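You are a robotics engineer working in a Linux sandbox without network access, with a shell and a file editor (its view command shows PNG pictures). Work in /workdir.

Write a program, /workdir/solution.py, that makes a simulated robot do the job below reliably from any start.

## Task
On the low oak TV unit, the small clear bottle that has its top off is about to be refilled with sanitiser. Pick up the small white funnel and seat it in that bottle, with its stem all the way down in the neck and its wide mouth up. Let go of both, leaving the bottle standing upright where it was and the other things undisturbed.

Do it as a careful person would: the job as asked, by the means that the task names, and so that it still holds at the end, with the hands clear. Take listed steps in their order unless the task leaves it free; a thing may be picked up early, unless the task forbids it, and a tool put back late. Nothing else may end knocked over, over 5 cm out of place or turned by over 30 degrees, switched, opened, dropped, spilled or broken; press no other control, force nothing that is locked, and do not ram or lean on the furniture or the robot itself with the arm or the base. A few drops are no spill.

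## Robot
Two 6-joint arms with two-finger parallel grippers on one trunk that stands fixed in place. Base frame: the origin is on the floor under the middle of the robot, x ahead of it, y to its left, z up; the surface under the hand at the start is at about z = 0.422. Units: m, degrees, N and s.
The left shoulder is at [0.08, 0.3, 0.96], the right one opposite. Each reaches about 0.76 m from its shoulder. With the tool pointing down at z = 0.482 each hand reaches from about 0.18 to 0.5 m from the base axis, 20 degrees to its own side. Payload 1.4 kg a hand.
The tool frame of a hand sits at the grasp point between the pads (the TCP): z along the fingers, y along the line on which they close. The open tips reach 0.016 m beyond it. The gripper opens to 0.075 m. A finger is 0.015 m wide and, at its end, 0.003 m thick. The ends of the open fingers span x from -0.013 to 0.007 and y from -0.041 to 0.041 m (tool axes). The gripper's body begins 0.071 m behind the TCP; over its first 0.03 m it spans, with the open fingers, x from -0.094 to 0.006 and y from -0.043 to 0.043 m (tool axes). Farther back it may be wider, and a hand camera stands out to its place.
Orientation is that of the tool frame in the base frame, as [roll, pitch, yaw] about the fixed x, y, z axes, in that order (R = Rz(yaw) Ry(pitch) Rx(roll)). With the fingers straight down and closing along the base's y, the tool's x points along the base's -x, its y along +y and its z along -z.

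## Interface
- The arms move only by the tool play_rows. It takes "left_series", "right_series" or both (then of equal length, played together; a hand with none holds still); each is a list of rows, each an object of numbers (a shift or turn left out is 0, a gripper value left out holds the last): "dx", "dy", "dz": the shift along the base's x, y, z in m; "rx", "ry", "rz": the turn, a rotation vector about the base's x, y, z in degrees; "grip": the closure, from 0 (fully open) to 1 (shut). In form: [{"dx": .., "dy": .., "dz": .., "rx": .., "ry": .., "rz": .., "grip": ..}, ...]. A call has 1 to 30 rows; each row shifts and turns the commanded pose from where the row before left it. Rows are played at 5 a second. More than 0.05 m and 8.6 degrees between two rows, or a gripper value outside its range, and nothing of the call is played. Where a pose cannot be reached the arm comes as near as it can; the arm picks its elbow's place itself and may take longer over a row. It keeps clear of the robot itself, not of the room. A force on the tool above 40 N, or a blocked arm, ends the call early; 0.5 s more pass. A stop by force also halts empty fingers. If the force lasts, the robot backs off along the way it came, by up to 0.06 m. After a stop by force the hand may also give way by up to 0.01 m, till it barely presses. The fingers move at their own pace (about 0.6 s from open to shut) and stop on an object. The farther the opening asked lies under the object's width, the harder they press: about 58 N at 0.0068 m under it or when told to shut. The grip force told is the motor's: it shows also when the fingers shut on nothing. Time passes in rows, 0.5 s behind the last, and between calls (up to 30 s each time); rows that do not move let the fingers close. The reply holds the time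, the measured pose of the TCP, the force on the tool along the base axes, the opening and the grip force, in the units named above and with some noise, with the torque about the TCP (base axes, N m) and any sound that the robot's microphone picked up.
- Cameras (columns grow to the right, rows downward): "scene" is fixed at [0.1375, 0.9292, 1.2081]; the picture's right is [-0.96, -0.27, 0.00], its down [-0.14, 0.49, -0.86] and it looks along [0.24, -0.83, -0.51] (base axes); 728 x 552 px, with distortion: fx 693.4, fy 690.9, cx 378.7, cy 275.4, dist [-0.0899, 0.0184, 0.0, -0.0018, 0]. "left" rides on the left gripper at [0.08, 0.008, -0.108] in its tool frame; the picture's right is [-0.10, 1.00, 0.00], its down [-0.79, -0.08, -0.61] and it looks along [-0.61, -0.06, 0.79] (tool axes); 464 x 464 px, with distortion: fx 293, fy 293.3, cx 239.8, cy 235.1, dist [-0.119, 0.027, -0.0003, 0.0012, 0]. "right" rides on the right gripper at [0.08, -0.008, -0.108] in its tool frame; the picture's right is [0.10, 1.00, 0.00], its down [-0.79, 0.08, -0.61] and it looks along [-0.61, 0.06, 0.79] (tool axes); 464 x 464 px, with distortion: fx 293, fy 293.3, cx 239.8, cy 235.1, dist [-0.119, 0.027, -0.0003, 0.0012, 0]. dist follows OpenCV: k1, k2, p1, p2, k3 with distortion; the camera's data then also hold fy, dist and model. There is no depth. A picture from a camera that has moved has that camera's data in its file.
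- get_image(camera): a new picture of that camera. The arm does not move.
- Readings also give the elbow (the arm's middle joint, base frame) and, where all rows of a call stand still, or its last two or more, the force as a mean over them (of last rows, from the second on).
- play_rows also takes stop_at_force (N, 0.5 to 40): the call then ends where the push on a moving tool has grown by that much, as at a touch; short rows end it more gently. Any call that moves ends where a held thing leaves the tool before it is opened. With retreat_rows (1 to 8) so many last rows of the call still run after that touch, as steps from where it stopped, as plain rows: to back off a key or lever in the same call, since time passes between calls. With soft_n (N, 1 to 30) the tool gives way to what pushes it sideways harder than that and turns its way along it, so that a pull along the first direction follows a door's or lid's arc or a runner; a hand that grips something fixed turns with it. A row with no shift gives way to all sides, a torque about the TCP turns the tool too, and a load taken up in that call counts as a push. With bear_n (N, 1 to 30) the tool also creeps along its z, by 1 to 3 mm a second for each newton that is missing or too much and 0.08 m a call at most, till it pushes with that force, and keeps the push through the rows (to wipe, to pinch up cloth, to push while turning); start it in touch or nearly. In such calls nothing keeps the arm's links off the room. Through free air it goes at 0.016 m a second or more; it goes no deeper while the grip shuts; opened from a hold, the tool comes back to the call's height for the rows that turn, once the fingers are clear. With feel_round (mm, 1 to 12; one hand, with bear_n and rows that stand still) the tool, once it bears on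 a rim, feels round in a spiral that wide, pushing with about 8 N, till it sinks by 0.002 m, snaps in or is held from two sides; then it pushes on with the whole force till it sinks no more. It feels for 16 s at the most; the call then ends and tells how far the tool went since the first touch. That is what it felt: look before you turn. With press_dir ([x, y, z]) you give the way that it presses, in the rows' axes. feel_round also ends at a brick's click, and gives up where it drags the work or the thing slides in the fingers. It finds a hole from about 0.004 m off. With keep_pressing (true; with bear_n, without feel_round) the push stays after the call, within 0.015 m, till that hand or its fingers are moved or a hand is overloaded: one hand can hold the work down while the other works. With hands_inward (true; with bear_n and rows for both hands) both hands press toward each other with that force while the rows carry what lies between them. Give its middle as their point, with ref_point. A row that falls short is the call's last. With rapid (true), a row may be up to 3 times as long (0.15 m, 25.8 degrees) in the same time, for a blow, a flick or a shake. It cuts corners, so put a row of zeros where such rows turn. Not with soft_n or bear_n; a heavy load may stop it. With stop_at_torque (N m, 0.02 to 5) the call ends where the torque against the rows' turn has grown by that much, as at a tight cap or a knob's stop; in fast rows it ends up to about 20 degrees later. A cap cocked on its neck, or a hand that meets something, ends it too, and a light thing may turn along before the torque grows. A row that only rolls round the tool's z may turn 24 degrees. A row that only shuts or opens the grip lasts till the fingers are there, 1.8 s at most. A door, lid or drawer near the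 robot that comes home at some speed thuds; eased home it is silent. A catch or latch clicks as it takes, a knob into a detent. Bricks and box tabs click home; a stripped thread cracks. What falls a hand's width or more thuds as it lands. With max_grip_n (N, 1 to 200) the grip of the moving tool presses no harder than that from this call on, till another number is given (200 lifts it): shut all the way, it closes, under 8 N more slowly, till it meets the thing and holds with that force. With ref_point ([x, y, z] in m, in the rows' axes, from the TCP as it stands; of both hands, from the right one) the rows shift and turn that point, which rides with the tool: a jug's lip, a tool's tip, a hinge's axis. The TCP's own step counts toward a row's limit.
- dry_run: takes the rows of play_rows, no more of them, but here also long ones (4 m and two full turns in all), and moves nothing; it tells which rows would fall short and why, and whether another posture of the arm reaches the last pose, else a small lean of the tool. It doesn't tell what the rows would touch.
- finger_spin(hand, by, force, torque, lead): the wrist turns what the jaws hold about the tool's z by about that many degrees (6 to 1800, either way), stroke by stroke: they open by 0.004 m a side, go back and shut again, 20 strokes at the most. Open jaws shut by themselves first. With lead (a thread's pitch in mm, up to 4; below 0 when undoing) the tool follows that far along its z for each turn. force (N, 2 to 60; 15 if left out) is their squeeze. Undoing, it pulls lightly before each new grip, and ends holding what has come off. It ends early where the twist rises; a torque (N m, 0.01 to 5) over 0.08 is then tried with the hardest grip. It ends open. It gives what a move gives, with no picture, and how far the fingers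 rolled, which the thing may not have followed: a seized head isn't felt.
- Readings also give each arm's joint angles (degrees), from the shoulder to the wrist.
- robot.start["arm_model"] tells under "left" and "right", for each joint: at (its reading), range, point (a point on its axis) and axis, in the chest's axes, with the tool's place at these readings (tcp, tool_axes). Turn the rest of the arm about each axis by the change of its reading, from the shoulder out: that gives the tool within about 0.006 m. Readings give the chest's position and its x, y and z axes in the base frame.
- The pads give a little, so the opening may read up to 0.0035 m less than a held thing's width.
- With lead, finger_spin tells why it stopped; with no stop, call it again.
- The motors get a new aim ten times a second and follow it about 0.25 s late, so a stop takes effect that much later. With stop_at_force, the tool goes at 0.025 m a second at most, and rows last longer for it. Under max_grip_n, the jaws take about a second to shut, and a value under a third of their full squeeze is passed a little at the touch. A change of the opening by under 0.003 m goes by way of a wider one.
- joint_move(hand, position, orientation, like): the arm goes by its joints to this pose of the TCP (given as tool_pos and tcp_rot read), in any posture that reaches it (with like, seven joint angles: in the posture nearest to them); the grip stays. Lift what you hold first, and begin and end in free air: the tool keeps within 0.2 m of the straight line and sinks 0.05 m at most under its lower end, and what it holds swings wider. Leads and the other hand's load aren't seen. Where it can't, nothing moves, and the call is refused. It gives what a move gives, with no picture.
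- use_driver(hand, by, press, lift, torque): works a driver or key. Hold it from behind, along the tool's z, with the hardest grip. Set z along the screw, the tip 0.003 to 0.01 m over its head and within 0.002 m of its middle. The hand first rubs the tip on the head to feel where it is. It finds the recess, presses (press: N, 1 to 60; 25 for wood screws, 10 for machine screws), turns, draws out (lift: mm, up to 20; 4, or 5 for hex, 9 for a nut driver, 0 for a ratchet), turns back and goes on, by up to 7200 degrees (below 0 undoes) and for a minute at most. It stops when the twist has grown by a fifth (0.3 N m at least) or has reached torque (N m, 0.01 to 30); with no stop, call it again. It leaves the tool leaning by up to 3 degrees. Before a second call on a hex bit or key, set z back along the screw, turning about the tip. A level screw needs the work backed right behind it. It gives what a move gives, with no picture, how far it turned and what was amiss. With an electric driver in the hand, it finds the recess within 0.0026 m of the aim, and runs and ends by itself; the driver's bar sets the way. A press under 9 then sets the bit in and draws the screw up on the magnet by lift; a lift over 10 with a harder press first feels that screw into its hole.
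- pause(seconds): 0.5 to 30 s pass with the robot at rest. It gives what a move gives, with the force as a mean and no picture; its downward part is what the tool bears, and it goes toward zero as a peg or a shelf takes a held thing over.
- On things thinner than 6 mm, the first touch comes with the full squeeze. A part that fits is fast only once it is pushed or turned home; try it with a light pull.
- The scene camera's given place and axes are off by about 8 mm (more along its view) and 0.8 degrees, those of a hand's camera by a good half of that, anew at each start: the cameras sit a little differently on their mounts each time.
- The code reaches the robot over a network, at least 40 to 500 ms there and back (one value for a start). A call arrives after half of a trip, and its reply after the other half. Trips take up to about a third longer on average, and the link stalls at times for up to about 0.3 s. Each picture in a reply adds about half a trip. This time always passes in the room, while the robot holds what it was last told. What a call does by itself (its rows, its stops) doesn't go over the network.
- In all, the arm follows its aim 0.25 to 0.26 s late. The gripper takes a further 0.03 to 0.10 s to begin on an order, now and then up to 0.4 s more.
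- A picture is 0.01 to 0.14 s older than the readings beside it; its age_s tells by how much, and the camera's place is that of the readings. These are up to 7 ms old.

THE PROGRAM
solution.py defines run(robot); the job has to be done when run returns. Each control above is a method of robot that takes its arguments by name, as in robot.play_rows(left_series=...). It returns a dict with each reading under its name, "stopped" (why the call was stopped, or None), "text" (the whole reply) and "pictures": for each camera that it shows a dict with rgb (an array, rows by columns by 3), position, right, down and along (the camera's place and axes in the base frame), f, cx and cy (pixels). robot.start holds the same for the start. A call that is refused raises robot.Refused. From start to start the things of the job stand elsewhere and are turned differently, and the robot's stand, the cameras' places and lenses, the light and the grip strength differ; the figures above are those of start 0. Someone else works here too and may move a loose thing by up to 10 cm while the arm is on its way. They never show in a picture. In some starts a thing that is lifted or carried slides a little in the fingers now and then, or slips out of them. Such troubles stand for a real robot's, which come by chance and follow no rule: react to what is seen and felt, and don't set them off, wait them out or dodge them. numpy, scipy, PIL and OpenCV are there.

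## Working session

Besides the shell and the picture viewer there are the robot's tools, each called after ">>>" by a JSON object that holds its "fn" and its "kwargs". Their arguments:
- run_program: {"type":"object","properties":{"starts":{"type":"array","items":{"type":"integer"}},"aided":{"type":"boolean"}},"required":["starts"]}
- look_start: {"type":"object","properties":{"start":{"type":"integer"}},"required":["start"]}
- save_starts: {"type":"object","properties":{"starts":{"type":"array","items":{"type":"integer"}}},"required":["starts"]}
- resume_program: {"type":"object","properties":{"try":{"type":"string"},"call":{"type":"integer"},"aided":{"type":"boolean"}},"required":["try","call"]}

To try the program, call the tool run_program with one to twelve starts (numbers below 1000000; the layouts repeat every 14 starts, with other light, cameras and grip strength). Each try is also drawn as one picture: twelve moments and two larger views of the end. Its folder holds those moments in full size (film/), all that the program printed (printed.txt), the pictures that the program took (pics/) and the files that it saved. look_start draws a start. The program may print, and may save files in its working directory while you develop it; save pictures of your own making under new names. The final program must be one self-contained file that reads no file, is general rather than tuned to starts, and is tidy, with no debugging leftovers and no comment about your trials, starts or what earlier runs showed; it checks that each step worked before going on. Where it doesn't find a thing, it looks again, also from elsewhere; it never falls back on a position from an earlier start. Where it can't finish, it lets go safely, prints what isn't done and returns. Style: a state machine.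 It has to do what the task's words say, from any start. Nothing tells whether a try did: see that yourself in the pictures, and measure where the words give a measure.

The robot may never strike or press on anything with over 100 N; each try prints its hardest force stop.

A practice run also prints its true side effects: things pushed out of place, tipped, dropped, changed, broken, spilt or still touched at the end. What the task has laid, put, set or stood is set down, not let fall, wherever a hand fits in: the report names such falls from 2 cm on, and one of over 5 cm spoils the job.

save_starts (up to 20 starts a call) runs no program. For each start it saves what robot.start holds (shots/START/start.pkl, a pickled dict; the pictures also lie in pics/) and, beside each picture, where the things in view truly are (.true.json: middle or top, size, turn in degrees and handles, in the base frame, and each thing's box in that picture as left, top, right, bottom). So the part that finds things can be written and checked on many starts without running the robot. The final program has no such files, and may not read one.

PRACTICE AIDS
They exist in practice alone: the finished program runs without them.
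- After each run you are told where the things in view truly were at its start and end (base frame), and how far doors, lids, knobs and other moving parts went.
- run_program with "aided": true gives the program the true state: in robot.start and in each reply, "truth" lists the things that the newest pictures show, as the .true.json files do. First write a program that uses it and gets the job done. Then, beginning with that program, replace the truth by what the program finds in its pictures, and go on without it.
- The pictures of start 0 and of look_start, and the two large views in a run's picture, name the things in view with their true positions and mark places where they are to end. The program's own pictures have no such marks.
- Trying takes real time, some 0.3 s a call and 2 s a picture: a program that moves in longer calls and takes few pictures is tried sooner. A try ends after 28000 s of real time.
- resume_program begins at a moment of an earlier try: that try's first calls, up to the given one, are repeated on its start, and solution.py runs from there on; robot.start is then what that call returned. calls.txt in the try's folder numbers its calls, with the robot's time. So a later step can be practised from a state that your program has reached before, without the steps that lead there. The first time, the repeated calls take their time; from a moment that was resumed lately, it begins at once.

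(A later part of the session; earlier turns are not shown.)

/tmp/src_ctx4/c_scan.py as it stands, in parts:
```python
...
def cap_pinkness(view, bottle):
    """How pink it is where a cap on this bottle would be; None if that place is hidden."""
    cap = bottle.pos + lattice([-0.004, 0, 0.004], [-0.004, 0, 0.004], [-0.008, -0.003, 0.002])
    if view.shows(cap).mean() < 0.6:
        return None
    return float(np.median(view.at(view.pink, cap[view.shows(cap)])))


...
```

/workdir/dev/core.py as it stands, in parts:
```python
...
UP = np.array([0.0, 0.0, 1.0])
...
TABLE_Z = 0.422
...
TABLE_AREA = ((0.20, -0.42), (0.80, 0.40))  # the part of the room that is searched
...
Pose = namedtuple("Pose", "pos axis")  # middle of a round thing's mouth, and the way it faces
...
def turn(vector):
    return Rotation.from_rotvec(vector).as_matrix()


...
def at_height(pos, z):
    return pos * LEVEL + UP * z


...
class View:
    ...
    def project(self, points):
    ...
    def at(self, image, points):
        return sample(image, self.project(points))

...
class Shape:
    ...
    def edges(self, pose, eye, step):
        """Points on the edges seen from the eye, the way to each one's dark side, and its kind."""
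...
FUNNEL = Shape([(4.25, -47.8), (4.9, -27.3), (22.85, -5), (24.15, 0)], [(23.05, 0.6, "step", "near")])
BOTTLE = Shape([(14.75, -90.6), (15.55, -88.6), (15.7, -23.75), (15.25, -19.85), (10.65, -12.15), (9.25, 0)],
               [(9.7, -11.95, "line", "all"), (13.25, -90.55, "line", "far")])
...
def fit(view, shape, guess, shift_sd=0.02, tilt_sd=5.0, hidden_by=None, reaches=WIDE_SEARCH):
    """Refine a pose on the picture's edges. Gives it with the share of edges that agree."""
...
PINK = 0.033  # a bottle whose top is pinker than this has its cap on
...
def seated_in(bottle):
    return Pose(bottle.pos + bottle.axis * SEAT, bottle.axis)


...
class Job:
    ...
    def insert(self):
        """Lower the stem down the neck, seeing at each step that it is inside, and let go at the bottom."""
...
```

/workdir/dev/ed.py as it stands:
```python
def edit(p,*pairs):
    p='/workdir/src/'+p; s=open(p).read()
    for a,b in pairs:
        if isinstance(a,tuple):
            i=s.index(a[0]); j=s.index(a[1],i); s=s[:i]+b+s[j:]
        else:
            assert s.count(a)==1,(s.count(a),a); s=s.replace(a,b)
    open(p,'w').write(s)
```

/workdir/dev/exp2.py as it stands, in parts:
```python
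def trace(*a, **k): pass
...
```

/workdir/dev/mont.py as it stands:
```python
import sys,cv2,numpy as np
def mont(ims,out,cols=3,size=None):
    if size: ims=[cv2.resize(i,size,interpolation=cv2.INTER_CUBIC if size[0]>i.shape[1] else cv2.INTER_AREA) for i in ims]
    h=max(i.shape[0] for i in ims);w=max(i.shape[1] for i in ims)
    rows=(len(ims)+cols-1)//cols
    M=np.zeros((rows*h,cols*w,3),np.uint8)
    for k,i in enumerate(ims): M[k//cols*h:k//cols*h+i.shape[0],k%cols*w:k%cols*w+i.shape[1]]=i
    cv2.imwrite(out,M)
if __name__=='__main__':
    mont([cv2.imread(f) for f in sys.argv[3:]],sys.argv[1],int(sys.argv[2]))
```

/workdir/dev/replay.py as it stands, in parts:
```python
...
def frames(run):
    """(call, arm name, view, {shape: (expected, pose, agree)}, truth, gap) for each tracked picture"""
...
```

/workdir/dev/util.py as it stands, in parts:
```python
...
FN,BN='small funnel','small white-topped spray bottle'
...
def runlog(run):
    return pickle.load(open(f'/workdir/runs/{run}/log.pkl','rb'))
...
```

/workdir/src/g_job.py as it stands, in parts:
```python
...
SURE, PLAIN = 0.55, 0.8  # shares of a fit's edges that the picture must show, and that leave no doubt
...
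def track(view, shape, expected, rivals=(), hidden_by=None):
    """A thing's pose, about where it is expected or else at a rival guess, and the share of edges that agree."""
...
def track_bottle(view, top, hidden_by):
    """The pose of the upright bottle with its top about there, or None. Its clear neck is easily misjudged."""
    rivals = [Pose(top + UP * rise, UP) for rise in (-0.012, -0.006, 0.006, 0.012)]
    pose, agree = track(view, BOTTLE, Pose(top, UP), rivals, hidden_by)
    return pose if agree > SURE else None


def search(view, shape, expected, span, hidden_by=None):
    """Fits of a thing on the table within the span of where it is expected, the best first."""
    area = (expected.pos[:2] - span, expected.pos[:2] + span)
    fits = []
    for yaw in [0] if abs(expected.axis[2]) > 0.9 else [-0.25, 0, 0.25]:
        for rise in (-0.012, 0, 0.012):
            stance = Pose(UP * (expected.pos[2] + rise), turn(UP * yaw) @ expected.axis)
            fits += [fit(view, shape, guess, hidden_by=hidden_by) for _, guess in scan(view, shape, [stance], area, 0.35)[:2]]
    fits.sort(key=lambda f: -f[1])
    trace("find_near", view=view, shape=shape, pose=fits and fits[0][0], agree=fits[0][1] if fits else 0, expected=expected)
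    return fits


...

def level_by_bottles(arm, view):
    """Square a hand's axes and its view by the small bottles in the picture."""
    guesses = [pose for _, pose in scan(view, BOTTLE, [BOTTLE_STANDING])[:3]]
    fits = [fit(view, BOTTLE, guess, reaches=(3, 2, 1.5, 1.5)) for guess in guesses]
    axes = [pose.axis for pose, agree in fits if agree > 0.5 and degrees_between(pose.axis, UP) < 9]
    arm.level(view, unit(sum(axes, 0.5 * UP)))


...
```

```bash
cd /workdir && cat src/b_vision.py src/c_scan.py; ls runs dev
```

```text
# ---------------------------------------------------------------- pictures

def sample(image, pixels):
    """The image's values at the given places, interpolated."""
    flat = pixels.reshape(-1, 2)
    padded = np.zeros((len(flat) // 1024 * 1024 + 1024, 2), np.float32)
    padded[:len(flat)] = flat
    values = cv2.remap(image, padded.reshape(-1, 1024, 2), None, cv2.INTER_LINEAR,
                       borderMode=cv2.BORDER_REPLICATE)
    values = values.reshape((-1,) + image.shape[2:])[:len(flat)]
    return values.reshape(pixels.shape[:-1] + image.shape[2:])


class View:
    """A picture with its camera, and the channels that the searches work on."""

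    def __init__(self, picture):
        self.pos = np.array(picture["position"], float)
        u, _, vt = np.linalg.svd(np.column_stack([picture[k] for k in ("right", "down", "along")]))
        self.axes = u @ vt
        self.focal = np.array([picture["f"], picture.get("fy", picture["f"])], float)
        self.centre = np.array([picture["cx"], picture["cy"]], float)
        self.dist = np.array(picture.get("dist", np.zeros(5)), float)

        self.rgb = cv2.GaussianBlur(np.asarray(picture["rgb"], np.float32), (0, 0), 0.6)
        red, green, blue = cv2.split(cv2.GaussianBlur(self.rgb, (0, 0), 1.0) + 1.0)
        brown = (red > 1.2 * green) & (blue < 0.55 * red) & (red > 15)
        share = float(np.median(blue[brown] / red[brown])) if brown.sum() > 500 else 0.2
        self.wood_red = float(np.median(red[brown])) if brown.sum() > 500 else 100.0
        # Oak in any shade is near zero in this channel; white and clear plastic stand out.
        self.pale = self.rgb[..., 2] - share * self.rgb[..., 0]
        self.paleness = (blue / red - share) / (1 - share)
        self.wood = ((self.paleness < 0.22) & (red > 1.05 * green) & (red > 10)).astype(np.float32)
        whitish = (self.paleness > 0.6) & (red > 0.5 * self.wood_red)
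        oak = np.median(self.rgb[brown], axis=0) if brown.sum() > 500 else np.array([100.0, 70.0, 20.0])
        white = np.median(self.rgb[whitish], axis=0) if whitish.sum() > 500 else np.array([100.0, 100.0, 90.0])
        # Pink is what no mix of oak and white gives.
        self.pink = (self.rgb @ unit(np.cross(oak, white)) / (length(self.rgb) + 30)).astype(np.float32)
        grey = self.rgb.mean(axis=2, keepdims=True)
        self.colour = 0.4 * grey + 2 * (self.rgb - grey)  # hue counts for more than shading
        self.free = np.zeros_like(self.wood)  # where the picture shows the room
        self.free[2:-2, 2:-2] = 1

    def project(self, points):
        local = (points - self.pos) @ self.axes
        flat = np.clip(local[..., :2] / np.maximum(local[..., 2:], 1e-3), -2, 2)
        x, y = flat[..., 0], flat[..., 1]
        r2 = x * x + y * y
        k1, k2, p1, p2, k3 = self.dist
        bounded = np.minimum(r2, 2.0)
        gain = 1 + bounded * (k1 + bounded * (k2 + bounded * k3))
        u = x * gain + 2 * p1 * x * y + p2 * (r2 + 2 * x * x)
        v = y * gain + p1 * (r2 + 2 * y * y) + 2 * p2 * x * y
        return np.stack([u, v], -1) * self.focal + self.centre

    def at(self, image, points):
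        return sample(image, self.project(points))

    def shows(self, points):
        return self.at(self.free, points) > 0.99

    def pixel_size(self, point):
        return length(point - self.pos) / self.focal[0]

    def blank(self, points):
        """Mark the part of the picture that a convex body covers."""
        hull = cv2.convexHull(np.round(self.project(points)).astype(np.int32))
        cv2.fillConvexPoly(self.free, hull, 0)


# ---------------------------------------------------------------- shapes

class Shape:
    """A body of revolution: radius and height in mm, from its foot up to its mouth at zero.

    Each ring is (radius, height, kind, arc): a bright "line" or a "step" that is bright on
    its outside, on the "near" or "far" half of the body or "all" round it.
    """

    def __init__(self, profile, rings=()):
        self.profile = np.array(profile, float) / 1000
        self.rings = [(r / 1000, z / 1000, kind, arc) for r, z, kind, arc in rings]
        self.height = -self.profile[0, 1]

    def covers(self, pose, eye, points, margin=0.0):
        """Whether the lines of sight to the points pass through the body."""
        sight = unit(points - eye)
        nearest = dot(pose.pos - pose.axis * self.height / 2 - eye, sight)
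        steps = nearest[:, None] + np.linspace(-0.6, 0.6, 90) * self.height
        offset = eye + sight[:, None] * steps[..., None] - pose.pos
        z = offset @ pose.axis
        radius = np.interp(z, self.profile[:, 1], self.profile[:, 0] + margin, left=0, right=0)
        return (dot(offset, offset) - z * z < radius * radius - 1e-12).any(axis=1)

    def _contour(self, reach, rise, step):
        """Rows of (radius, height, angle, tangent's r and z, normal's r and z) on the contour."""
        chain = np.vstack([[0, self.profile[0, 1]], self.profile, [0, 0]])
        sides = np.diff(chain, axis=0)
        normals = unit(sides[:, ::-1] * [1, -1])
        rows = []
        for i, (r, z) in enumerate(self.profile):
            angles = self._angles(r, step)
            faces = [n[0] * (reach * np.cos(angles) - r) + n[1] * (rise - z) for n in normals[i:i + 2]]
            between = unit(normals[i] + normals[i + 1])
            rows += [(r, z, a, 0, 0, *between) for a in angles[faces[0] * faces[1] < 0]]
        for start, side, normal in zip(self.profile[:-1], sides[1:], normals[1:]):
            for r, z in along_lines([start, start + side], max(1, round(length(side) / step)))[0]:
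                cosine = (r - normal[1] * (rise - z) / normal[0]) / max(reach, 1e-6)
                if abs(cosine) < 1:
                    rows += [(r, z, sign * np.arccos(cosine), *side, *normal) for sign in (1, -1)]
        return rows

    @staticmethod
    def _angles(radius, step):
        count = max(10, int(2 * np.pi * radius / step))
        return (np.arange(count) + 0.5) * 2 * np.pi / count

    def edges(self, pose, eye, step):
        """Points on the edges seen from the eye, the way to each one's dark side, and its kind."""
        frame = frame_along(pose.axis)
        local = (eye - pose.pos) @ frame
        rows = self._contour(np.hypot(local[0], local[1]), local[2], step)
        kinds = ["outline"] * len(rows)
        for r, z, kind, arc in self.rings:
            angles = self._angles(r, step)
            keep = {"all": angles >= 0, "near": np.cos(angles) > 0.3, "far": np.cos(angles) < -0.3}[arc]
            rows += [(r, z, a, 0, 0, -1, 0) for a in angles[keep]]
            kinds += [kind] * int(keep.sum())
        r, z, angle, tangent_r, tangent_z, normal_r, normal_z = np.array(rows).T[..., None]
        radial = bearing(angle[:, 0] + np.arctan2(local[1], local[0])) @ frame.T
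        points = pose.pos + radial * r + pose.axis * z
        tangents = np.where(tangent_z == 0, np.cross(pose.axis, radial),
                            radial * tangent_r + pose.axis * tangent_z)
        outward = unit(np.cross(tangents, points - eye))
        outward *= np.sign(dot(outward, radial * normal_r + pose.axis * normal_z))[:, None]
        kinds = np.array(kinds)
        keep = (kinds != "outline") | ~self.covers(pose, eye, points + 0.0004 * outward)
        if not 0.1 < local[2] / length(local) < 0.7 or step > 0.002:
            keep &= kinds != "step"  # too near another edge to be told from it
        return points[keep], outward[keep], kinds[keep]


FUNNEL = Shape([(4.25, -47.8), (4.9, -27.3), (22.85, -5), (24.15, 0)], [(23.05, 0.6, "step", "near")])
BOTTLE = Shape([(14.75, -90.6), (15.55, -88.6), (15.7, -23.75), (15.25, -19.85), (10.65, -12.15), (9.25, 0)],
               [(9.7, -11.95, "line", "all"), (13.25, -90.55, "line", "far")])

WIDE_SEARCH, NARROW_SEARCH = (6, 4, 3, 2, 1.5, 1.5), (2, 1.5, 1, 1, 1.5)  # pixels to an edge, in each round of a fit


def strengths(view, points, outward, kinds, offsets):
    """How plainly each edge shows at each offset (in pixels), and the pixels to a metre there."""
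    pixels = view.project(points)
    across = (view.project(points + 1e-4 * outward) - pixels) / 1e-4
    scale, across = length(across), unit(across)
    # Bright things look a little larger than they are, and the shapes are drawn so; dark ones look smaller.
    inside, outside = (sample(view.rgb, pixels + k * across).mean(axis=1) + 1 for k in (-2.5, 2.5))
    shrunk = 0.35 * (1 - np.tanh(2 * np.log(inside / outside))) * (kinds == "outline")
    places = pixels[:, None] + across[:, None] * (offsets - shrunk[:, None])[..., None]
    half = np.where(kinds == "line", np.maximum(1.5, 0.0013 * scale), 0.7)[:, None, None] * across[:, None]
    inner, middle, outer = (sample(view.pale, places + k * half) for k in (-1, 0, 1))
    step = inner - outer
    against_other = sample(view.wood, pixels + 4 * across)[:, None] < 0.5
    contrast = length(sample(view.colour, places - half) - sample(view.colour, places + half))
    step = np.where((kinds == "outline")[:, None] & against_other, contrast, step)
    return np.where((kinds == "line")[:, None], middle - (inner + outer) / 2, step), scale


def peaks(strength, offsets, reach):
    """Offset and height of the best peak in each row, near ones preferred."""
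    inner = strength[:, 1:-1]
    is_peak = (inner >= strength[:, :-2]) & (inner >= strength[:, 2:])
    best = np.argmax(inner * is_peak * np.exp(-0.5 * (offsets[1:-1] / reach) ** 2), axis=1)
    row = np.arange(len(best))
    a, b, c = (strength[row, best + k] for k in range(3))
    fine = np.clip(0.5 * (a - c) / np.minimum(a - 2 * b + c, -1e-6), -1, 1) * (offsets[1] - offsets[0])
    return offsets[best + 1] + fine, np.maximum(b, 0) * is_peak[row, best]


def robust_solve(jacobian, misses, weights, spread, prior, prior_sd):
    """Least squares that discounts misses beyond the spread and is drawn toward a prior."""
    x = np.zeros(jacobian.shape[1])
    stiffness = (0.5 / np.asarray(prior_sd)) ** 2
    for widening in (3, 2, 1, 1, 1):
        w = weights / (1 + ((misses - jacobian @ x) / (spread * widening)) ** 2)
        x = np.linalg.solve(jacobian.T @ (jacobian * w[:, None]) + np.diag(stiffness),
                            jacobian.T @ (w * misses) + stiffness * prior)
    return x


def fit(view, shape, guess, shift_sd=0.02, tilt_sd=5.0, hidden_by=None, reaches=WIDE_SEARCH):
    """Refine a pose on the picture's edges. Gives it with the share of edges that agree."""
    pose = guess
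    step = max(0.0012, 1.5 * view.pixel_size(guess.pos))
    for reach in reaches:
        points, outward, kinds = shape.edges(pose, view.pos, step)
        keep = view.shows(points)
        if hidden_by is not None:
            keep &= ~FUNNEL.covers(hidden_by, view.pos, points, margin=0.0015)
        if keep.mean() < 0.3:
            return guess, 0.0
        points, outward, kinds = points[keep], outward[keep], kinds[keep]
        offsets = np.arange(-reach - 0.5, reach + 0.51, 0.5)
        strength, scale = strengths(view, points, outward, kinds, offsets)
        misses, heights = peaks(strength, offsets, reach)
        weights = np.clip(heights / max(np.median(heights), 4.0), 0, 1) ** 2
        tilt_axes = frame_along(pose.axis)[:, :2]
        jacobian = np.column_stack([outward, np.cross(points - pose.pos, outward) @ tilt_axes]) * scale[:, None]
        prior = np.r_[guess.pos - pose.pos, turn_onto(pose.axis, guess.axis) @ tilt_axes]
        x = robust_solve(jacobian, misses, weights, reach / 4, prior, [shift_sd] * 3 + [np.radians(tilt_sd)] * 2)
        pose = Pose(pose.pos + x[:3], turn(tilt_axes @ x[3:]) @ pose.axis)
    agree = (np.abs(misses - jacobian @ x) < 0.8) & (heights > 3)
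    return pose, float(agree.mean())


def match(view, shape, pose, shifts, on_wood=True, hidden_by=None):
    """How well the shape fits the picture at each shift from the pose, from 0 to 1."""
    pixel = view.pixel_size(pose.pos)
    points, outward, kinds = shape.edges(pose, view.pos, max(0.003, 2.5 * pixel))
    half = outward * max(0.0016, 1.5 * pixel)
    places = points + shifts[:, None]
    seen = view.shows(places)
    if hidden_by is not None:
        seen &= ~FUNNEL.covers(hidden_by, view.pos, points, margin=0.002)
    inner, middle, outer = (view.at(view.pale, places + k * half) for k in (-1, 0, 1))
    step = inner - outer if on_wood else np.abs(inner - outer)
    strength = np.where(kinds == "line", 2 * middle - inner - outer, step)
    clear = np.tanh(strength / (4 + 0.5 * np.abs(np.minimum(inner, outer)) * on_wood + 0.1 * view.wood_red))
    weights = np.where(kinds == "outline", 1.0, 0.4) * seen
    return dot(clear, weights) / np.maximum(weights.sum(axis=1), 0.6 * np.sum(kinds == "outline"))


# ---------------------------------------------------------------- finding things

LYING = np.arctan2(FUNNEL_RADIUS - FUNNEL.profile[0, 0], FUNNEL_HEIGHT)  # slope of a lying funnel's axis
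STANDING = Pose(UP * (TABLE_Z + FUNNEL_HEIGHT), UP)
UPSIDE_DOWN = Pose(UP * TABLE_Z, -UP)
BOTTLE_STANDING = Pose(UP * (TABLE_Z + BOTTLE_HEIGHT), UP)


def lying(angle):
    return Pose(UP * (TABLE_Z + FUNNEL_RADIUS * np.cos(LYING)),
                bearing(angle) * np.cos(LYING) + UP * np.sin(LYING))


def scan(view, shape, stances, area=TABLE_AREA, least=0.55):
    """The places on the table where the shape may be in one of the stances, best first."""
    step = max(0.002, 1.6 * view.pixel_size(np.r_[np.mean(area, axis=0), TABLE_Z]))
    places = lattice(*(np.arange(lo, hi, step) for lo, hi in zip(*area)), [0.0])
    ring = bearing(np.arange(8) * np.pi / 4) * 0.04
    found = []
    for stance in stances:
        middles = places + stance.pos - stance.axis * shape.height / 4
        likely = view.shows(middles) & (view.at(view.wood, middles) < 0.5)
        likely[likely] = view.at(view.wood, at_height(middles[likely], TABLE_Z + 0.01)[:, None] + ring).mean(1) > 0.3
        kept = places[likely]
        _, tiles = np.unique(np.floor(kept[:, :2] / (12 * step)) @ [1000, 1], return_inverse=True)
        for tile in range(tiles.max(initial=-1) + 1):
            group = kept[tiles == tile]
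            middle = group.mean(axis=0)
            scores = match(view, shape, Pose(stance.pos + middle, stance.axis), group - middle)
            if scores.max() > least:
                found.append((scores.max(), Pose(stance.pos + group[scores.argmax()], stance.axis)))
    best = []
    for score, pose in sorted(found, key=lambda f: -f[0]):
        if all(length((pose.pos - other.pos) * LEVEL) > 0.028 for _, other in best):
            best.append((score, pose))
    return best


def cap_pinkness(view, bottle):
    """How pink it is where a cap on this bottle would be; None if that place is hidden."""
    cap = bottle.pos + lattice([-0.004, 0, 0.004], [-0.004, 0, 0.004], [-0.008, -0.003, 0.002])
    if view.shows(cap).mean() < 0.6:
        return None
    return float(np.median(view.at(view.pink, cap[view.shows(cap)])))


def scan_pump(view):
    """The likeliest place of the tall pump bottle: a clear body on the oak under a black top."""
    places = lattice(*(np.arange(lo, hi, 0.004) for lo, hi in zip(*TABLE_AREA)), [TABLE_Z])
    brightness = view.rgb.max(axis=2) / view.wood_red
    black = ((brightness < 0.6) & (view.wood < 0.5)).astype(np.float32)
    clear = ((view.pale > 0.12 * view.wood_red) & (view.wood < 0.5)).astype(np.float32)
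    places = places[view.shows(places + UP * 0.2) & (view.at(black, places + UP * 0.2) > 0.5)]

    def share(image, radius, heights):
        offsets = (bearing(np.arange(8) * np.pi / 4) * radius + UP * np.array(heights)[:, None, None]).reshape(-1, 3)
        points = places[:, None] + offsets
        seen = view.shows(points)
        return dot(view.at(image, points), seen) / np.maximum(seen.sum(axis=1), len(offsets) / 2)

    scores = (share(black, 0.011, [0.195, 0.205]) * share(black, 0.003, [0.22, 0.235])
              * share(clear, 0.018, [0.01, 0.04, 0.07, 0.1, 0.13]) * (1 - share(black, 0.03, [0.19]))
              * np.minimum(1, 2 * share(view.wood, 0.06, [0.0])))
    if scores.max(initial=0) < 0.3:
        return []
    return [(scores.max(), Pose(places[scores > 0.9 * scores.max()].mean(axis=0), UP))]


def find_wall(views):
    """The table's far edge as (direction away from the robot, distance), or None."""
    places = lattice(np.arange(0.1, 1.0, 0.005), np.arange(-0.6, 0.5, 0.005), [TABLE_Z])
    seen = sum(view.shows(places).astype(float) for view in views)
    wood = sum(view.at(view.wood * view.free, places) for view in views) / np.maximum(seen, 1)
    places, wood = places[seen > 0], wood[seen > 0]
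    best = (30, None)
    for away in bearing(np.radians(np.arange(-100, 100, 1.5))):
        distance = places @ away
        band = np.maximum(distance / 0.005, 0).astype(int)
        total, count = (np.convolve(np.bincount(band, w, 300), np.ones(4) / 4, "valid") for w in (wood, 0 * wood + 1))
        share = total / np.maximum(count, 1)
        drop = (share[:-5] - share[5:]) * np.minimum(count[:-5], count[5:])
        drop[:40] = 0
        if drop.max() > best[0]:
            best = (drop.max(), (away, (drop.argmax() + 4.5) * 0.005))
    return best[1]
dev:
build.py
calib.py
common.py
core.py
ed.py
exp1.py
exp2.py
hook.py
keep.sh
kin.py
mont.py
moves.sh
old
plot.py
replay.py
sum.sh
t_cov.py
t_cov2.py
t_cov3.py
t_exp2.py
t_follow.py
t_held.py
t_hold.py
t_lying.py
t_lying2.py
t_map.py
t_plan.py
t_plan2.py
t_room.py
t_scale.py
t_seq.py
t_small.py
t_tilt.py
t_tilt2.py
util.py
v_room.py
vis.py

runs:
002_start0
003_start0
004_start0
005_start0
006_start0
006_start1
006_start4
006_start5
006_start6
006_start7
007_start0
008_start0
008_start10
008_start12
008_start13
008_start2
008_start6
009_start10
009_start11
009_start13
009_start3
009_start6
009_start9
010_start11
010_start14
010_start15
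010_start16
010_start18
010_start19
010_start21
010_start8
011_start16
011_start23
011_start26
011_start27
011_start30
011_start39
011_start41
011_start6
012_start2
013_start2
014_start16
014_start27
014_start39
014_start6
```

```bash
cd /workdir && cat dev/replay.py dev/util.py dev/keep.sh; ls data | head -80; du -sh data runs; grep -n "find_near" runs/014_start39/trace.txt; grep -h "find_near B" runs/01*/trace.txt | awk '{print $4}' | sort | uniq -c | tr '\n' ' '
```

```text
from util import *
import core
core.trace=lambda *a,**k:None
class Fake: pass
def frames(run):
    """(call, arm name, view, {shape: (expected, pose, agree)}, truth, gap) for each tracked picture"""
    cache=f'/tmp/frames_{run}.pkl'
    L=runlog(run)
    if os.path.exists(cache): rows=pickle.load(open(cache,'rb'))
    else:
        r=Fake(); r.start=dict(L['start']); r.start['pictures']={c:dict(p,rgb=np.zeros((8,8,3),np.uint8)) for c,p in L['start']['pictures'].items()}
        arms={n:Arm(r,n) for n in('left','right')}; rows=[]
        for n,(name,k,rep) in enumerate(L['log'],1):
            if name=='play_rows':
                arms['left' if 'left_series' in k else 'right'].read(rep)
            elif k['camera']!='scene':
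                a=arms[k['camera']]; p,T=picture(run,n,L); r.get_image=lambda camera:{'pictures':{camera:p}}
                v=a.look(); fs=[f for f in L['fits'] if f[0]==n and f[1] in('track','find_near')]
                if fs: rows.append((n,a.name,np.packbits(v.free>.5),fs,a.gap))
        pickle.dump(rows,open(cache,'wb'))
    for n,name,free,fs,gap in rows:
        p,T=picture(run,n,L); v=View(p); v.free=np.unpackbits(free).reshape(v.free.shape).astype(np.float32); v.pos,v.axes=fs[0][3],fs[0][4]
        yield n,name,v,{f[2]:(Pose(*f[7]),f[5] and Pose(*f[5]),f[6]) for f in fs},T,gap
def show(v,shape,pose,size=480,half=None,hidden_by=None,extra=()):
    P,O,K=shape.edges(pose,v.pos,.0012); keep=v.shows(P)
    if hidden_by is not None: keep&=~FUNNEL.covers(hidden_by,v.pos,P,margin=.0015)
    off=np.arange(-2,2.01,.5); st,sc=strengths(v,P,O,K,off); m,h=peaks(st,off,1.5); ok=(np.abs(m)<.8)&(h>3)
    uv=v.project(P); c=(uv.min(0)+uv.max(0))/2; half=half or np.abs(uv-c).max()*1.2; k=-size/2/half
    M=np.array([[k,0,size/2-k*c[0]],[0,k,size/2-k*c[1]]])
    im=cv2.warpAffine(v.rgb.astype(np.uint8)[...,::-1].copy(),M,(size,size),flags=cv2.INTER_CUBIC)
    for u,o,kk in zip((uv-c)*k+size/2,ok,keep): cv2.circle(im,tuple(int(x*16) for x in u),20,(255,0,0) if not kk else (0,255,0) if o else (0,0,255),-1,cv2.LINE_AA,4)
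    return im
def surveys(run):
    """(call, views) for each survey"""
    L=runlog(run)
    for f in L['fits']:
        if f[1]!='room': continue
        n=f[0]; calls=[i for i in range(1,n+1) if L['log'][i-1][0]=='get_image'][-len(f[3]):]
        views=[]
        for c,(pos,axes,free) in zip(calls,f[3]):
            p,T=picture(run,c,L); v=View(p); v.pos,v.axes=pos,axes; v.free=np.unpackbits(free)[:v.free.size].reshape(v.free.shape).astype(np.float32); v.raw=View(p); views.append(v)
        yield n,views
import sys,pickle,json,time;sys.path.insert(0,'/workdir/dev')
from core import *
from mont import mont
np.set_printoptions(precision=1,suppress=True,linewidth=220)
FN,BN='small funnel','small white-topped spray bottle'
def load(s):
    d=pickle.load(open(f'/workdir/shots/{s}/start.pkl','rb'));T={}
    for c in('scene','left','right'):
        for t in json.load(open(f'/workdir/shots/{s}/pics/000_{c}.true.json'))['things']:T[t['name']]=t
    return d,T
def draw(view,items,size=450,half=None,flip=False,gamma=.7):
    UV=[]
    for shape,pose in items:
        P,N,K=shape.edges(pose,view.pos,.0025);UV.append((view.project(P),K))
    a=np.vstack([u for u,k in UV]);c=(a.min(0)+a.max(0))/2
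    half=half or np.abs(a-c).max()*1.25;k=size/2/half*(-1 if flip else 1)
    M=np.array([[k,0,size/2-k*c[0]],[0,k,size/2-k*c[1]]])
    im=cv2.warpAffine((255*(view.rgb/255)**gamma).astype(np.uint8)[...,::-1].copy(),M,(size,size),flags=cv2.INTER_CUBIC)
    for uv,K in UV:
        for u,kk in zip((uv-c)*k+size/2,K): cv2.circle(im,tuple(int(x*16) for x in u),16,(0,255,0) if kk=='outline' else (0,0,255),-1,cv2.LINE_AA,4)
    return im
import glob,os
def runlog(run):
    return pickle.load(open(f'/workdir/runs/{run}/log.pkl','rb'))
def picture(run,n,L=None):
    L=L or runlog(run); name,k,r=L['log'][n-1]; c=k['camera']; p=dict(r['pictures'][c])
    fs=glob.glob(f'/workdir/data/{run}/*.png') or glob.glob(f'/workdir/runs/{run}/pics/*.png')
    fs=sorted(fs,key=lambda f:int(os.path.basename(f).split('_')[0]))
    total=sum(x[0]=='get_image' for x in L['log']); i=sum(x[0]=='get_image' for x in L['log'][:n-1])
    f=fs[len(fs)-total+i]; assert f.endswith(c+'.png'),f
    p['rgb']=cv2.imread(f)[...,::-1].copy()
    return p,{t['name']:t for t in r.get('truth',[])}
def fitview(run,n,L=None):
    L=L or runlog(run); p,T=picture(run,n,L); v=View(p); fs=[f for f in L['fits'] if f[0]==n]
    if fs: v.pos,v.axes=fs[-1][3],fs[-1][4]
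    return v,{f[2]:Pose(*f[5]) for f in fs if f[5]},T
def crop(v,point,k=4,size=480,gamma=.8,flip=True):
    c=v.project(point); k=-k if flip else k
    M=np.array([[k,0,size/2-k*c[0]],[0,k,size/2-k*c[1]]])
    return cv2.warpAffine((255*(v.rgb/255)**gamma).astype(np.uint8)[...,::-1].copy(),M,(size,size),flags=cv2.INTER_CUBIC)
#!/bin/bash
for d in /workdir/runs/*_start*; do b=$(basename $d); if [ -d $d/pics ] && [ ! -d /workdir/data/$b ]; then mkdir -p /workdir/data/$b; cp -l $d/pics/* /workdir/data/$b/ 2>/dev/null || cp $d/pics/* /workdir/data/$b/; fi; done
006_start0
006_start1
006_start4
006_start5
006_start6
006_start7
007_start0
008_start0
008_start10
008_start12
008_start13
008_start2
008_start6
009_start10
009_start11
009_start13
009_start3
009_start6
009_start9
010_start11
010_start14
010_start15
010_start16
010_start18
010_start19
010_start21
010_start8
011_start16
011_start23
011_start26
011_start27
011_start30
011_start39
011_start41
011_start6
012_start2
013_start2
014_start16
014_start27
014_start39
014_start6
406M	data
236M	runs
15:  #14 find_near F 0.95 [426.8 30.3 463.3][-0.7 -1.5] d[-0.5 -0.1 -6.2]  TF[426, 28, 445] t0 TB[626, -129] t0
40:  #35 find_near B 0.00 None d  TF[585, -123, 598] t1 TB[626, -129] t0
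60:  #56 find_near F 0.93 [409.2 -8.4 444.6]<yaw -166 tilt 69> d[8.7 -4.9 0.4]  TF[420, 1, 435] t67 TB[626, -129] t0
85:  #78 find_near B 0.89 [624.2 -131.2 504.3][2.4 0.6] d[-6.6 5.6 -8.7]  TF[607, -136, 600] t1 TB[626, -129] t0
172:  #123 find_near B 0.00 None d  TF[497, -167, 435] t67 TB[577, -148] t90
175:  #125 find_near B 0.00 None d  TF[497, -167, 435] t67 TB[577, -148] t90
178:  #127 find_near B 0.00 None d  TF[497, -167, 435] t67 TB[577, -148] t90
      6 0.00       1 0.48       1 0.82       1 0.83       1 0.85       1 0.86       3 0.87       1 0.88       3 0.89       2 0.91       4 0.93       3 0.94       3 0.95       5 0.96       1 0.97       4 0.98       8 0.99       1 1.00 
```

```bash
cd /workdir && grep "find_near B 0.[04]" runs/01*/trace.txt | cut -c1-170; cat > /tmp/a.py <<'E'
import sys; sys.path.insert(0,'/workdir/dev')
from replay import *
ims=[]
for n,name,v,fs,T,gap in frames('014_start39'):
    if n in (35,78):
        im=v.rgb.astype(np.uint8)[...,::-1].copy(); e=fs['B'][0]
        P,_,_=BOTTLE.edges(Pose(e.pos,UP),v.pos,.003)
        for u in v.project(P): cv2.circle(im,tuple(int(x) for x in u),1,(0,0,255),-1)
        ims+= [im[::-1,::-1], (np.dstack([v.wood]*3)*255).astype(np.uint8)[::-1,::-1]]
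cv2.imwrite('/tmp/a.png',np.vstack([np.hstack(ims[:2]),np.hstack(ims[2:])]))
E
python3 /tmp/a.py
```

```text
runs/010_start16/trace.txt:  #151 find_near B 0.00 [636.6 -77.2 493.8][0.0 0.0] d[11.2 9.2 -12.0]  TF[522, -168, 435] t67 TB[622, -86] t0
runs/010_start16/trace.txt:  #153 find_near B 0.00 [637.5 -76.5 493.8][0.0 0.0] d[12.0 9.9 -12.0]  TF[522, -168, 435] t67 TB[622, -86] t0
runs/011_start39/trace.txt:  #32 find_near B 0.48 [634.5 -132.1 492.4][11.1 -2.5] d[14.0 2.7 -20.6]  TF[584, -123, 601] t1 TB[626, -129] t0
runs/014_start39/trace.txt:  #35 find_near B 0.00 None d  TF[585, -123, 598] t1 TB[626, -129] t0
runs/014_start39/trace.txt:  #123 find_near B 0.00 None d  TF[497, -167, 435] t67 TB[577, -148] t90
runs/014_start39/trace.txt:  #125 find_near B 0.00 None d  TF[497, -167, 435] t67 TB[577, -148] t90
runs/014_start39/trace.txt:  #127 find_near B 0.00 None d  TF[497, -167, 435] t67 TB[577, -148] t90
```

View /tmp/a.png

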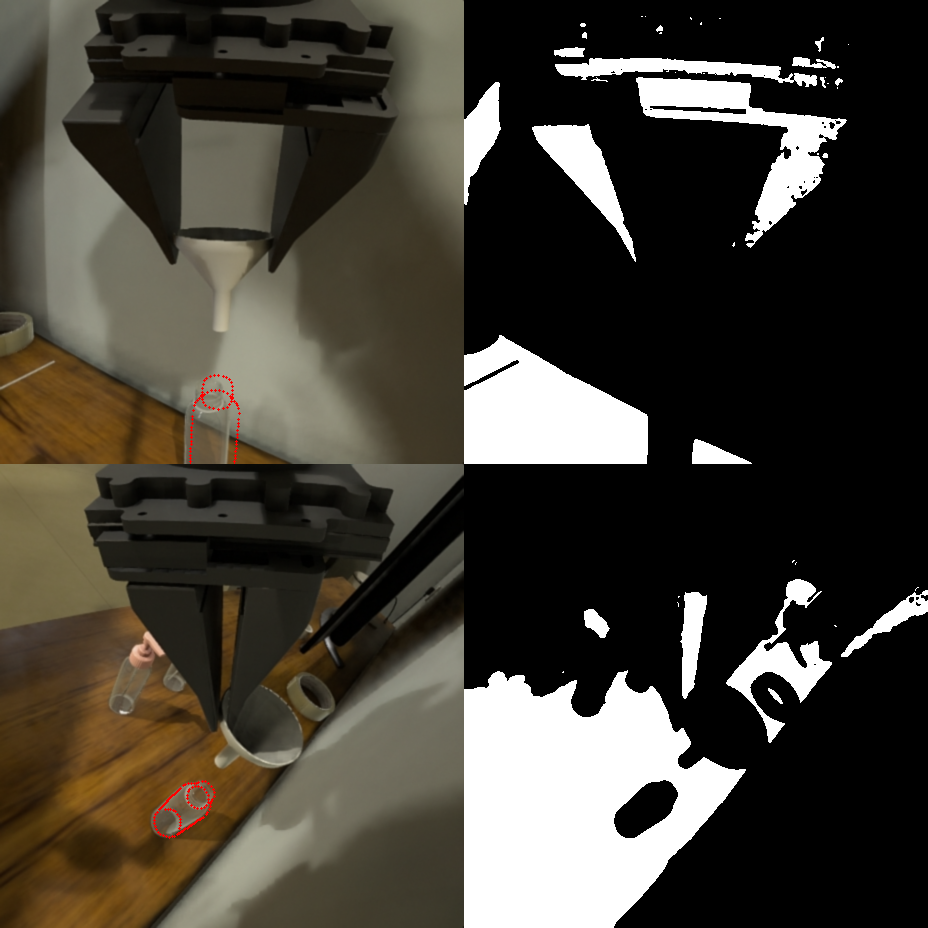

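```bash
cd /workdir && mkdir -p dev/old/src_ctx6a && cp src/*.py dev/old/src_ctx6a/ && cat > /tmp/e.py <<'E'
import sys; sys.path.insert(0,'/workdir/dev')
from ed import edit
edit('c_scan.py',
("def scan(view, shape, stances, area=TABLE_AREA, least=0.55):","def scan(view, shape, stances, area=TABLE_AREA, least=0.55, on_wood=True):"),
("""        likely[likely] = view.at(view.wood, at_height(middles[likely], TABLE_Z + 0.01)[:, None] + ring).mean(1) > 0.3
""","""        if on_wood:
            likely[likely] = view.at(view.wood, at_height(middles[likely], TABLE_Z + 0.01)[:, None] + ring).mean(1) > 0.3
"""),
("stance.axis), group - middle)","stance.axis), group - middle, on_wood)"))
edit('g_job.py',
(("def search(view","def level_by_bottles"),'''def search(view, shape, expected, span, hidden_by=None, on_wood=True):
    """Fits of a thing on the table within the span of where it is expected, the best first."""
    area = (expected.pos[:2] - span, expected.pos[:2] + span)
    fits = []
    for yaw in [0] if abs(expected.axis[2]) > 0.9 else [-0.25, 0, 0.25]:
        for rise in (-0.012, 0, 0.012):
            stance = Pose(UP * (expected.pos[2] + rise), turn(UP * yaw) @ expected.axis)
            guesses = scan(view, shape, [stance], area, 0.35 if on_wood else 0.1, on_wood)[:2]
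            fits += [fit(view, shape, guess, hidden_by=hidden_by) for _, guess in guesses]
    fits.sort(key=lambda f: -f[1])
    trace("find_near", view=view, shape=shape, pose=fits and fits[0][0], agree=fits[0][1] if fits else 0, expected=expected)
    return fits


def find_funnel(view, expected):
    return next((pose for pose, agree in search(view, FUNNEL, expected, 0.05) if agree > SURE), None)


def find_bottle(view, expected, hidden_by):
    for on_wood in (True, False):
        for pose, _ in search(view, BOTTLE, Pose(expected.pos, UP), 0.045, hidden_by, on_wood)[:3]:
            bottle = track_bottle(view, pose.pos, hidden_by)
            if bottle and (cap_pinkness(view, bottle) or 0) < PINK:
                return bottle
    return None


'''))
E
python3 /tmp/e.py && python3 dev/build.py && cat > /tmp/a.py <<'E'
import sys; sys.path.insert(0,'/workdir/dev')
from replay import *
for run in sorted(os.listdir('/workdir/data')):
    if run[:3] not in('011','014'): continue
    L=runlog(run); calls={f[0]:f for f in L['fits'] if f[1]=='find_near' and f[2]=='B'}
    for n,name,v,fs,T,gap in frames(run):
        if n not in calls: continue
        e=Pose(*calls[n][7]); hid=fs['F'][1] if 'F' in fs else seated_in(e)
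        out=[]
        for w in (True,False):
            t=time.time(); r=search(v,BOTTLE,Pose(e.pos,UP),.045,hid,w)
            tb=r and track(v,BOTTLE,Pose(r[0][0].pos,UP),[Pose(r[0][0].pos+UP*k,UP) for k in(-.012,-.006,.006,.012)],hid)
            out.append('%.2f %.2f %s %.1fs'%(r[0][1],tb[1],(tb[0].pos-e.pos)*1000,time.time()-t) if r else 'none')
        print(run,n,*out,sep=' | ')
E
python3 /tmp/a.py
```

```text
011_start16 | 76 | 0.93 0.93 [-3.  -1.3 -9.4] 0.3s | 0.93 0.93 [-3.  -1.3 -9.4] 0.4s
011_start16 | 120 | 0.99 0.99 [-0.3 -1.7 -0.8] 0.3s | 0.99 0.99 [-0.3 -1.7 -0.8] 0.4s
011_start23 | 38 | 0.96 0.96 [-0.5 -0.9 -7.9] 0.3s | 0.96 0.96 [-0.5 -0.9 -7.9] 0.4s
011_start23 | 60 | 0.99 0.99 [ 1.2 -1.3 -0.4] 0.3s | 0.99 0.99 [ 1.2 -1.3 -0.4] 0.4s
011_start26 | 80 | 0.99 0.99 [-3.2 -2.4 -2.9] 0.4s | 0.99 0.99 [-3.2 -2.4 -2.9] 0.4s
011_start26 | 112 | 1.00 1.00 [1. 1. 0.] 0.3s | 1.00 1.00 [1. 1. 0.] 0.5s
011_start27 | 34 | 0.95 0.95 [ 13.1 -13.6   2.8] 0.5s | 0.95 0.95 [ 13.1 -13.6   2.8] 0.4s
011_start27 | 108 | 0.98 0.98 [ 3.  -2.6  5.2] 0.3s | 0.98 0.98 [ 3.  -2.6  5.2] 0.4s
011_start27 | 195 | 0.99 0.99 [-0.5  1.6  1.7] 0.3s | 0.99 0.99 [-0.6  1.6  1.8] 0.4s
011_start30 | 75 | 0.99 0.99 [ 0.4 -4.  -4.9] 0.3s | 0.99 0.99 [ 0.4 -4.  -4.9] 0.4s
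011_start30 | 143 | 1.00 1.00 [ 0.9 -2.2  0.2] 0.3s | 1.00 1.00 [ 0.9 -2.2  0.2] 0.4s
011_start39 | 32 | 0.48 0.83 [ 7.9  5.  -5.3] 0.3s | 0.83 0.83 [ 7.9  5.  -5.4] 0.5s
011_start39 | 219 | 0.93 0.92 [-11.2   1.   -8.8] 0.4s | 0.93 0.92 [-11.2   1.   -8.8] 0.4s
011_start39 | 292 | 0.95 0.95 [ 0.3 -1.6 -0.7] 0.3s | 0.95 0.95 [ 0.3 -1.6 -0.7] 0.4s
011_start41 | 35 | 0.87 0.88 [ 6.7 -6.4  1.9] 0.4s | 0.87 0.88 [ 6.7 -6.4  1.9] 0.4s
011_start41 | 68 | 0.88 0.86 [-1.4 -2.8  1.4] 0.3s | 0.88 0.86 [-1.4 -2.8  1.4] 0.4s
011_start6 | 30 | 0.91 0.90 [ 2.4  0.6 -3.6] 0.4s | 0.91 0.90 [ 2.4  0.6 -3.6] 0.5s
011_start6 | 95 | 0.87 0.87 [ 2.2  2.9 -0.5] 0.3s | 0.87 0.87 [ 2.2  2.9 -0.5] 0.4s
011_start6 | 157 | 0.90 0.91 [4.  0.8 0.1] 0.3s | 0.90 0.91 [4.  0.8 0.1] 0.4s
014_start16 | 89 | 0.96 0.96 [ 3.  -2.  -9.1] 0.3s | 0.96 0.96 [ 3.  -2.  -9.1] 0.4s
014_start16 | 127 | 0.92 0.93 [-1.  -0.6 -0.9] 0.3s | 0.92 0.93 [-1.  -0.6 -0.9] 0.4s
014_start27 | 35 | 0.91 0.91 [  8.2 -15.7   2. ] 0.4s | 0.91 0.91 [  8.2 -15.7   2.1] 0.4s
014_start27 | 125 | 0.97 0.97 [-0.1 -3.7  1.4] 0.4s | 0.97 0.97 [-0.1 -3.7  1.4] 0.4s
014_start39 | 35 | none | 0.80 0.80 [ 5.7  4.1 -6. ] 0.9s
014_start39 | 78 | 0.89 0.88 [-6.6  5.6 -8.8] 0.3s | 0.89 0.88 [-6.6  5.6 -8.8] 0.4s
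014_start39 | 123 | none | 0.41 0.37 [-27.1 -20.3 -28. ] 0.9s
014_start39 | 125 | none | 0.26 0.26 [-39.4 -12.9  -7. ] 0.9s
014_start39 | 127 | none | 0.25 0.23 [-43.6 -17.4  -1. ] 0.9s
014_start6 | 58 | 0.96 0.97 [ 2.8  0.2 -0.8] 0.3s | 0.96 0.97 [ 2.8  0.2 -0.8] 0.4s
014_start6 | 116 | 0.98 0.98 [ 1.2  1.8 -0.1] 0.3s | 0.98 0.98 [ 1.2  1.8 -0.1] 0.3s
```

```bash
cd /workdir && cat > /tmp/a.py <<'E'
import sys; sys.path.insert(0,'/workdir/dev')
from replay import *
for run in sorted(os.listdir('/workdir/data')):
    if run[:3] not in('009','010','011','014'): continue
    L=runlog(run); calls={f[0]:f for f in L['fits'] if f[1]=='find_near' and f[2]=='F'}
    for n,name,v,fs,T,gap in frames(run):
        if n not in calls: continue
        e=Pose(*calls[n][7]); out=[]; sc=[]
        for w in (True,False):
            t=time.time(); r=search(v,FUNNEL,e,.05,None,w); sc.append(r[0][1] if r else 0)
            out.append('%.2f %s %.1fs'%(r[0][1],(r[0][0].pos-e.pos)*1000,time.time()-t) if r else 'none')
        if min(sc)<.8 or abs(sc[0]-sc[1])>.03: print(run,n,*out,T.get(FN,{}).get('tilt'),sep=' | ')
E
python3 /tmp/a.py
```

```text
011_start39 | 187 | 0.26 [-27.3  40.3 -18.8] 0.2s | 0.38 [29.7 34.6 19.9] 0.5s | 67
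014_start27 | 14 | 0.77 [-9.1 14.9  5.8] 0.1s | 0.77 [-9.1 14.9  5.8] 0.2s | 0
```

```bash
cd /workdir && for r in 014_start16 014_start27 014_start6; do echo $r; grep -A7 "^== enter" runs/$r/trace.txt | grep -E "follow|neck|==|track B" | cut -c1-200; done
```

```text
014_start16
== enter call 115 t=252 right [624.5 -85.3 559.8] gap 43.9 held [-4.5 0.5 2.1]<yaw 163 tilt 140>
  follow move [-7.2 -2.5 -10.9] miss [-0.3 -0.2 -1.2] jm [-0.0 0.1 0.2 -0.5 0.1 -0.0] lag [0.0 0.7 -0.2 0.5 -0.1 0.0]
  #117 track B 0.92 [622.5 -87.3 507.6][-0.2 -0.4] d[-1.9 -1.3 0.0]  TF[618, -87, 529] t2 TB[620, -85] t1
  neck depth 6.5 miss [-2.2 -0.8 -0.0]
== insert call 117 t=254 right [616.1 -88.2 547.4] gap 43.9 held [-4.5 0.4 2.1]<yaw 163 tilt 140>
  follow move [4.1 2.1 -6.5] miss [-1.3 0.4 -1.0] jm [0.1 -0.2 0.8 -0.7 0.1 -0.1] lag [0.0 1.0 -1.2 1.2 -0.3 0.4]
014_start27
== enter call 111 t=230 right [632.5 -105.8 570.1] gap 44.4 held [-7.0 0.3 11.7]<yaw 180 tilt 136>
  follow move [-4.9 -1.1 -7.3] miss [-0.5 0.2 1.1] jm [0.1 -0.4 0.4 0.1 -0.1 0.0] lag [-0.1 1.2 -0.4 -0.1 0.1 -0.0]
  #113 track B 0.93 [635.6 -94.2 516.1][-2.0 0.0] d[-4.6 -0.6 -0.8]  TF[635, -100, 533] t1 TB[637, -98] t2
  neck depth 3.7 miss [-1.5 -1.6 -0.1]
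== insert call 113 t=235 right [626.6 -107.5 563.3] gap 44.4 held [-7.0 0.3 11.7]<yaw 180 tilt 136>
  follow move [6.2 2.2 -9.3] miss [-1.3 -0.6 0.5] jm [0.0 -0.6 1.0 -0.1 -0.1 -0.1] lag [0.1 1.4 -1.4 0.6 -0.1 0.4]
014_start6
== enter call 102 t=217 left [413.3 -88.2 567.1] gap 3.6 held [0.4 -19.6 15.4]<yaw -104 tilt 151>
  follow move [-5.7 4.7 -9.2] miss [0.5 -0.6 0.9] jm [-0.1 -0.2 0.3 -0.4 0.2 -0.1] lag [0.1 1.0 -0.3 0.4 -0.2 0.1]
  #104 track B 0.99 [410.4 -109.6 511.2][-0.5 0.2] d[-1.2 1.4 0.1]  TF[412, -105, 534] t1 TB[413, -107] t0
  neck depth 3.6 miss [-1.2 0.9 -0.0]
== insert call 104 t=219 left [408.2 -83.4 559.1] gap 3.6 held [0.5 -19.6 15.3]<yaw -104 tilt 151>
  follow move [2.3 -2.3 -9.4] miss [-1.8 0.4 0.9] jm [-0.1 -0.4 0.7 -0.1 0.0 -0.0] lag [-0.0 1.2 -1.1 0.6 0.0 -0.2]
```

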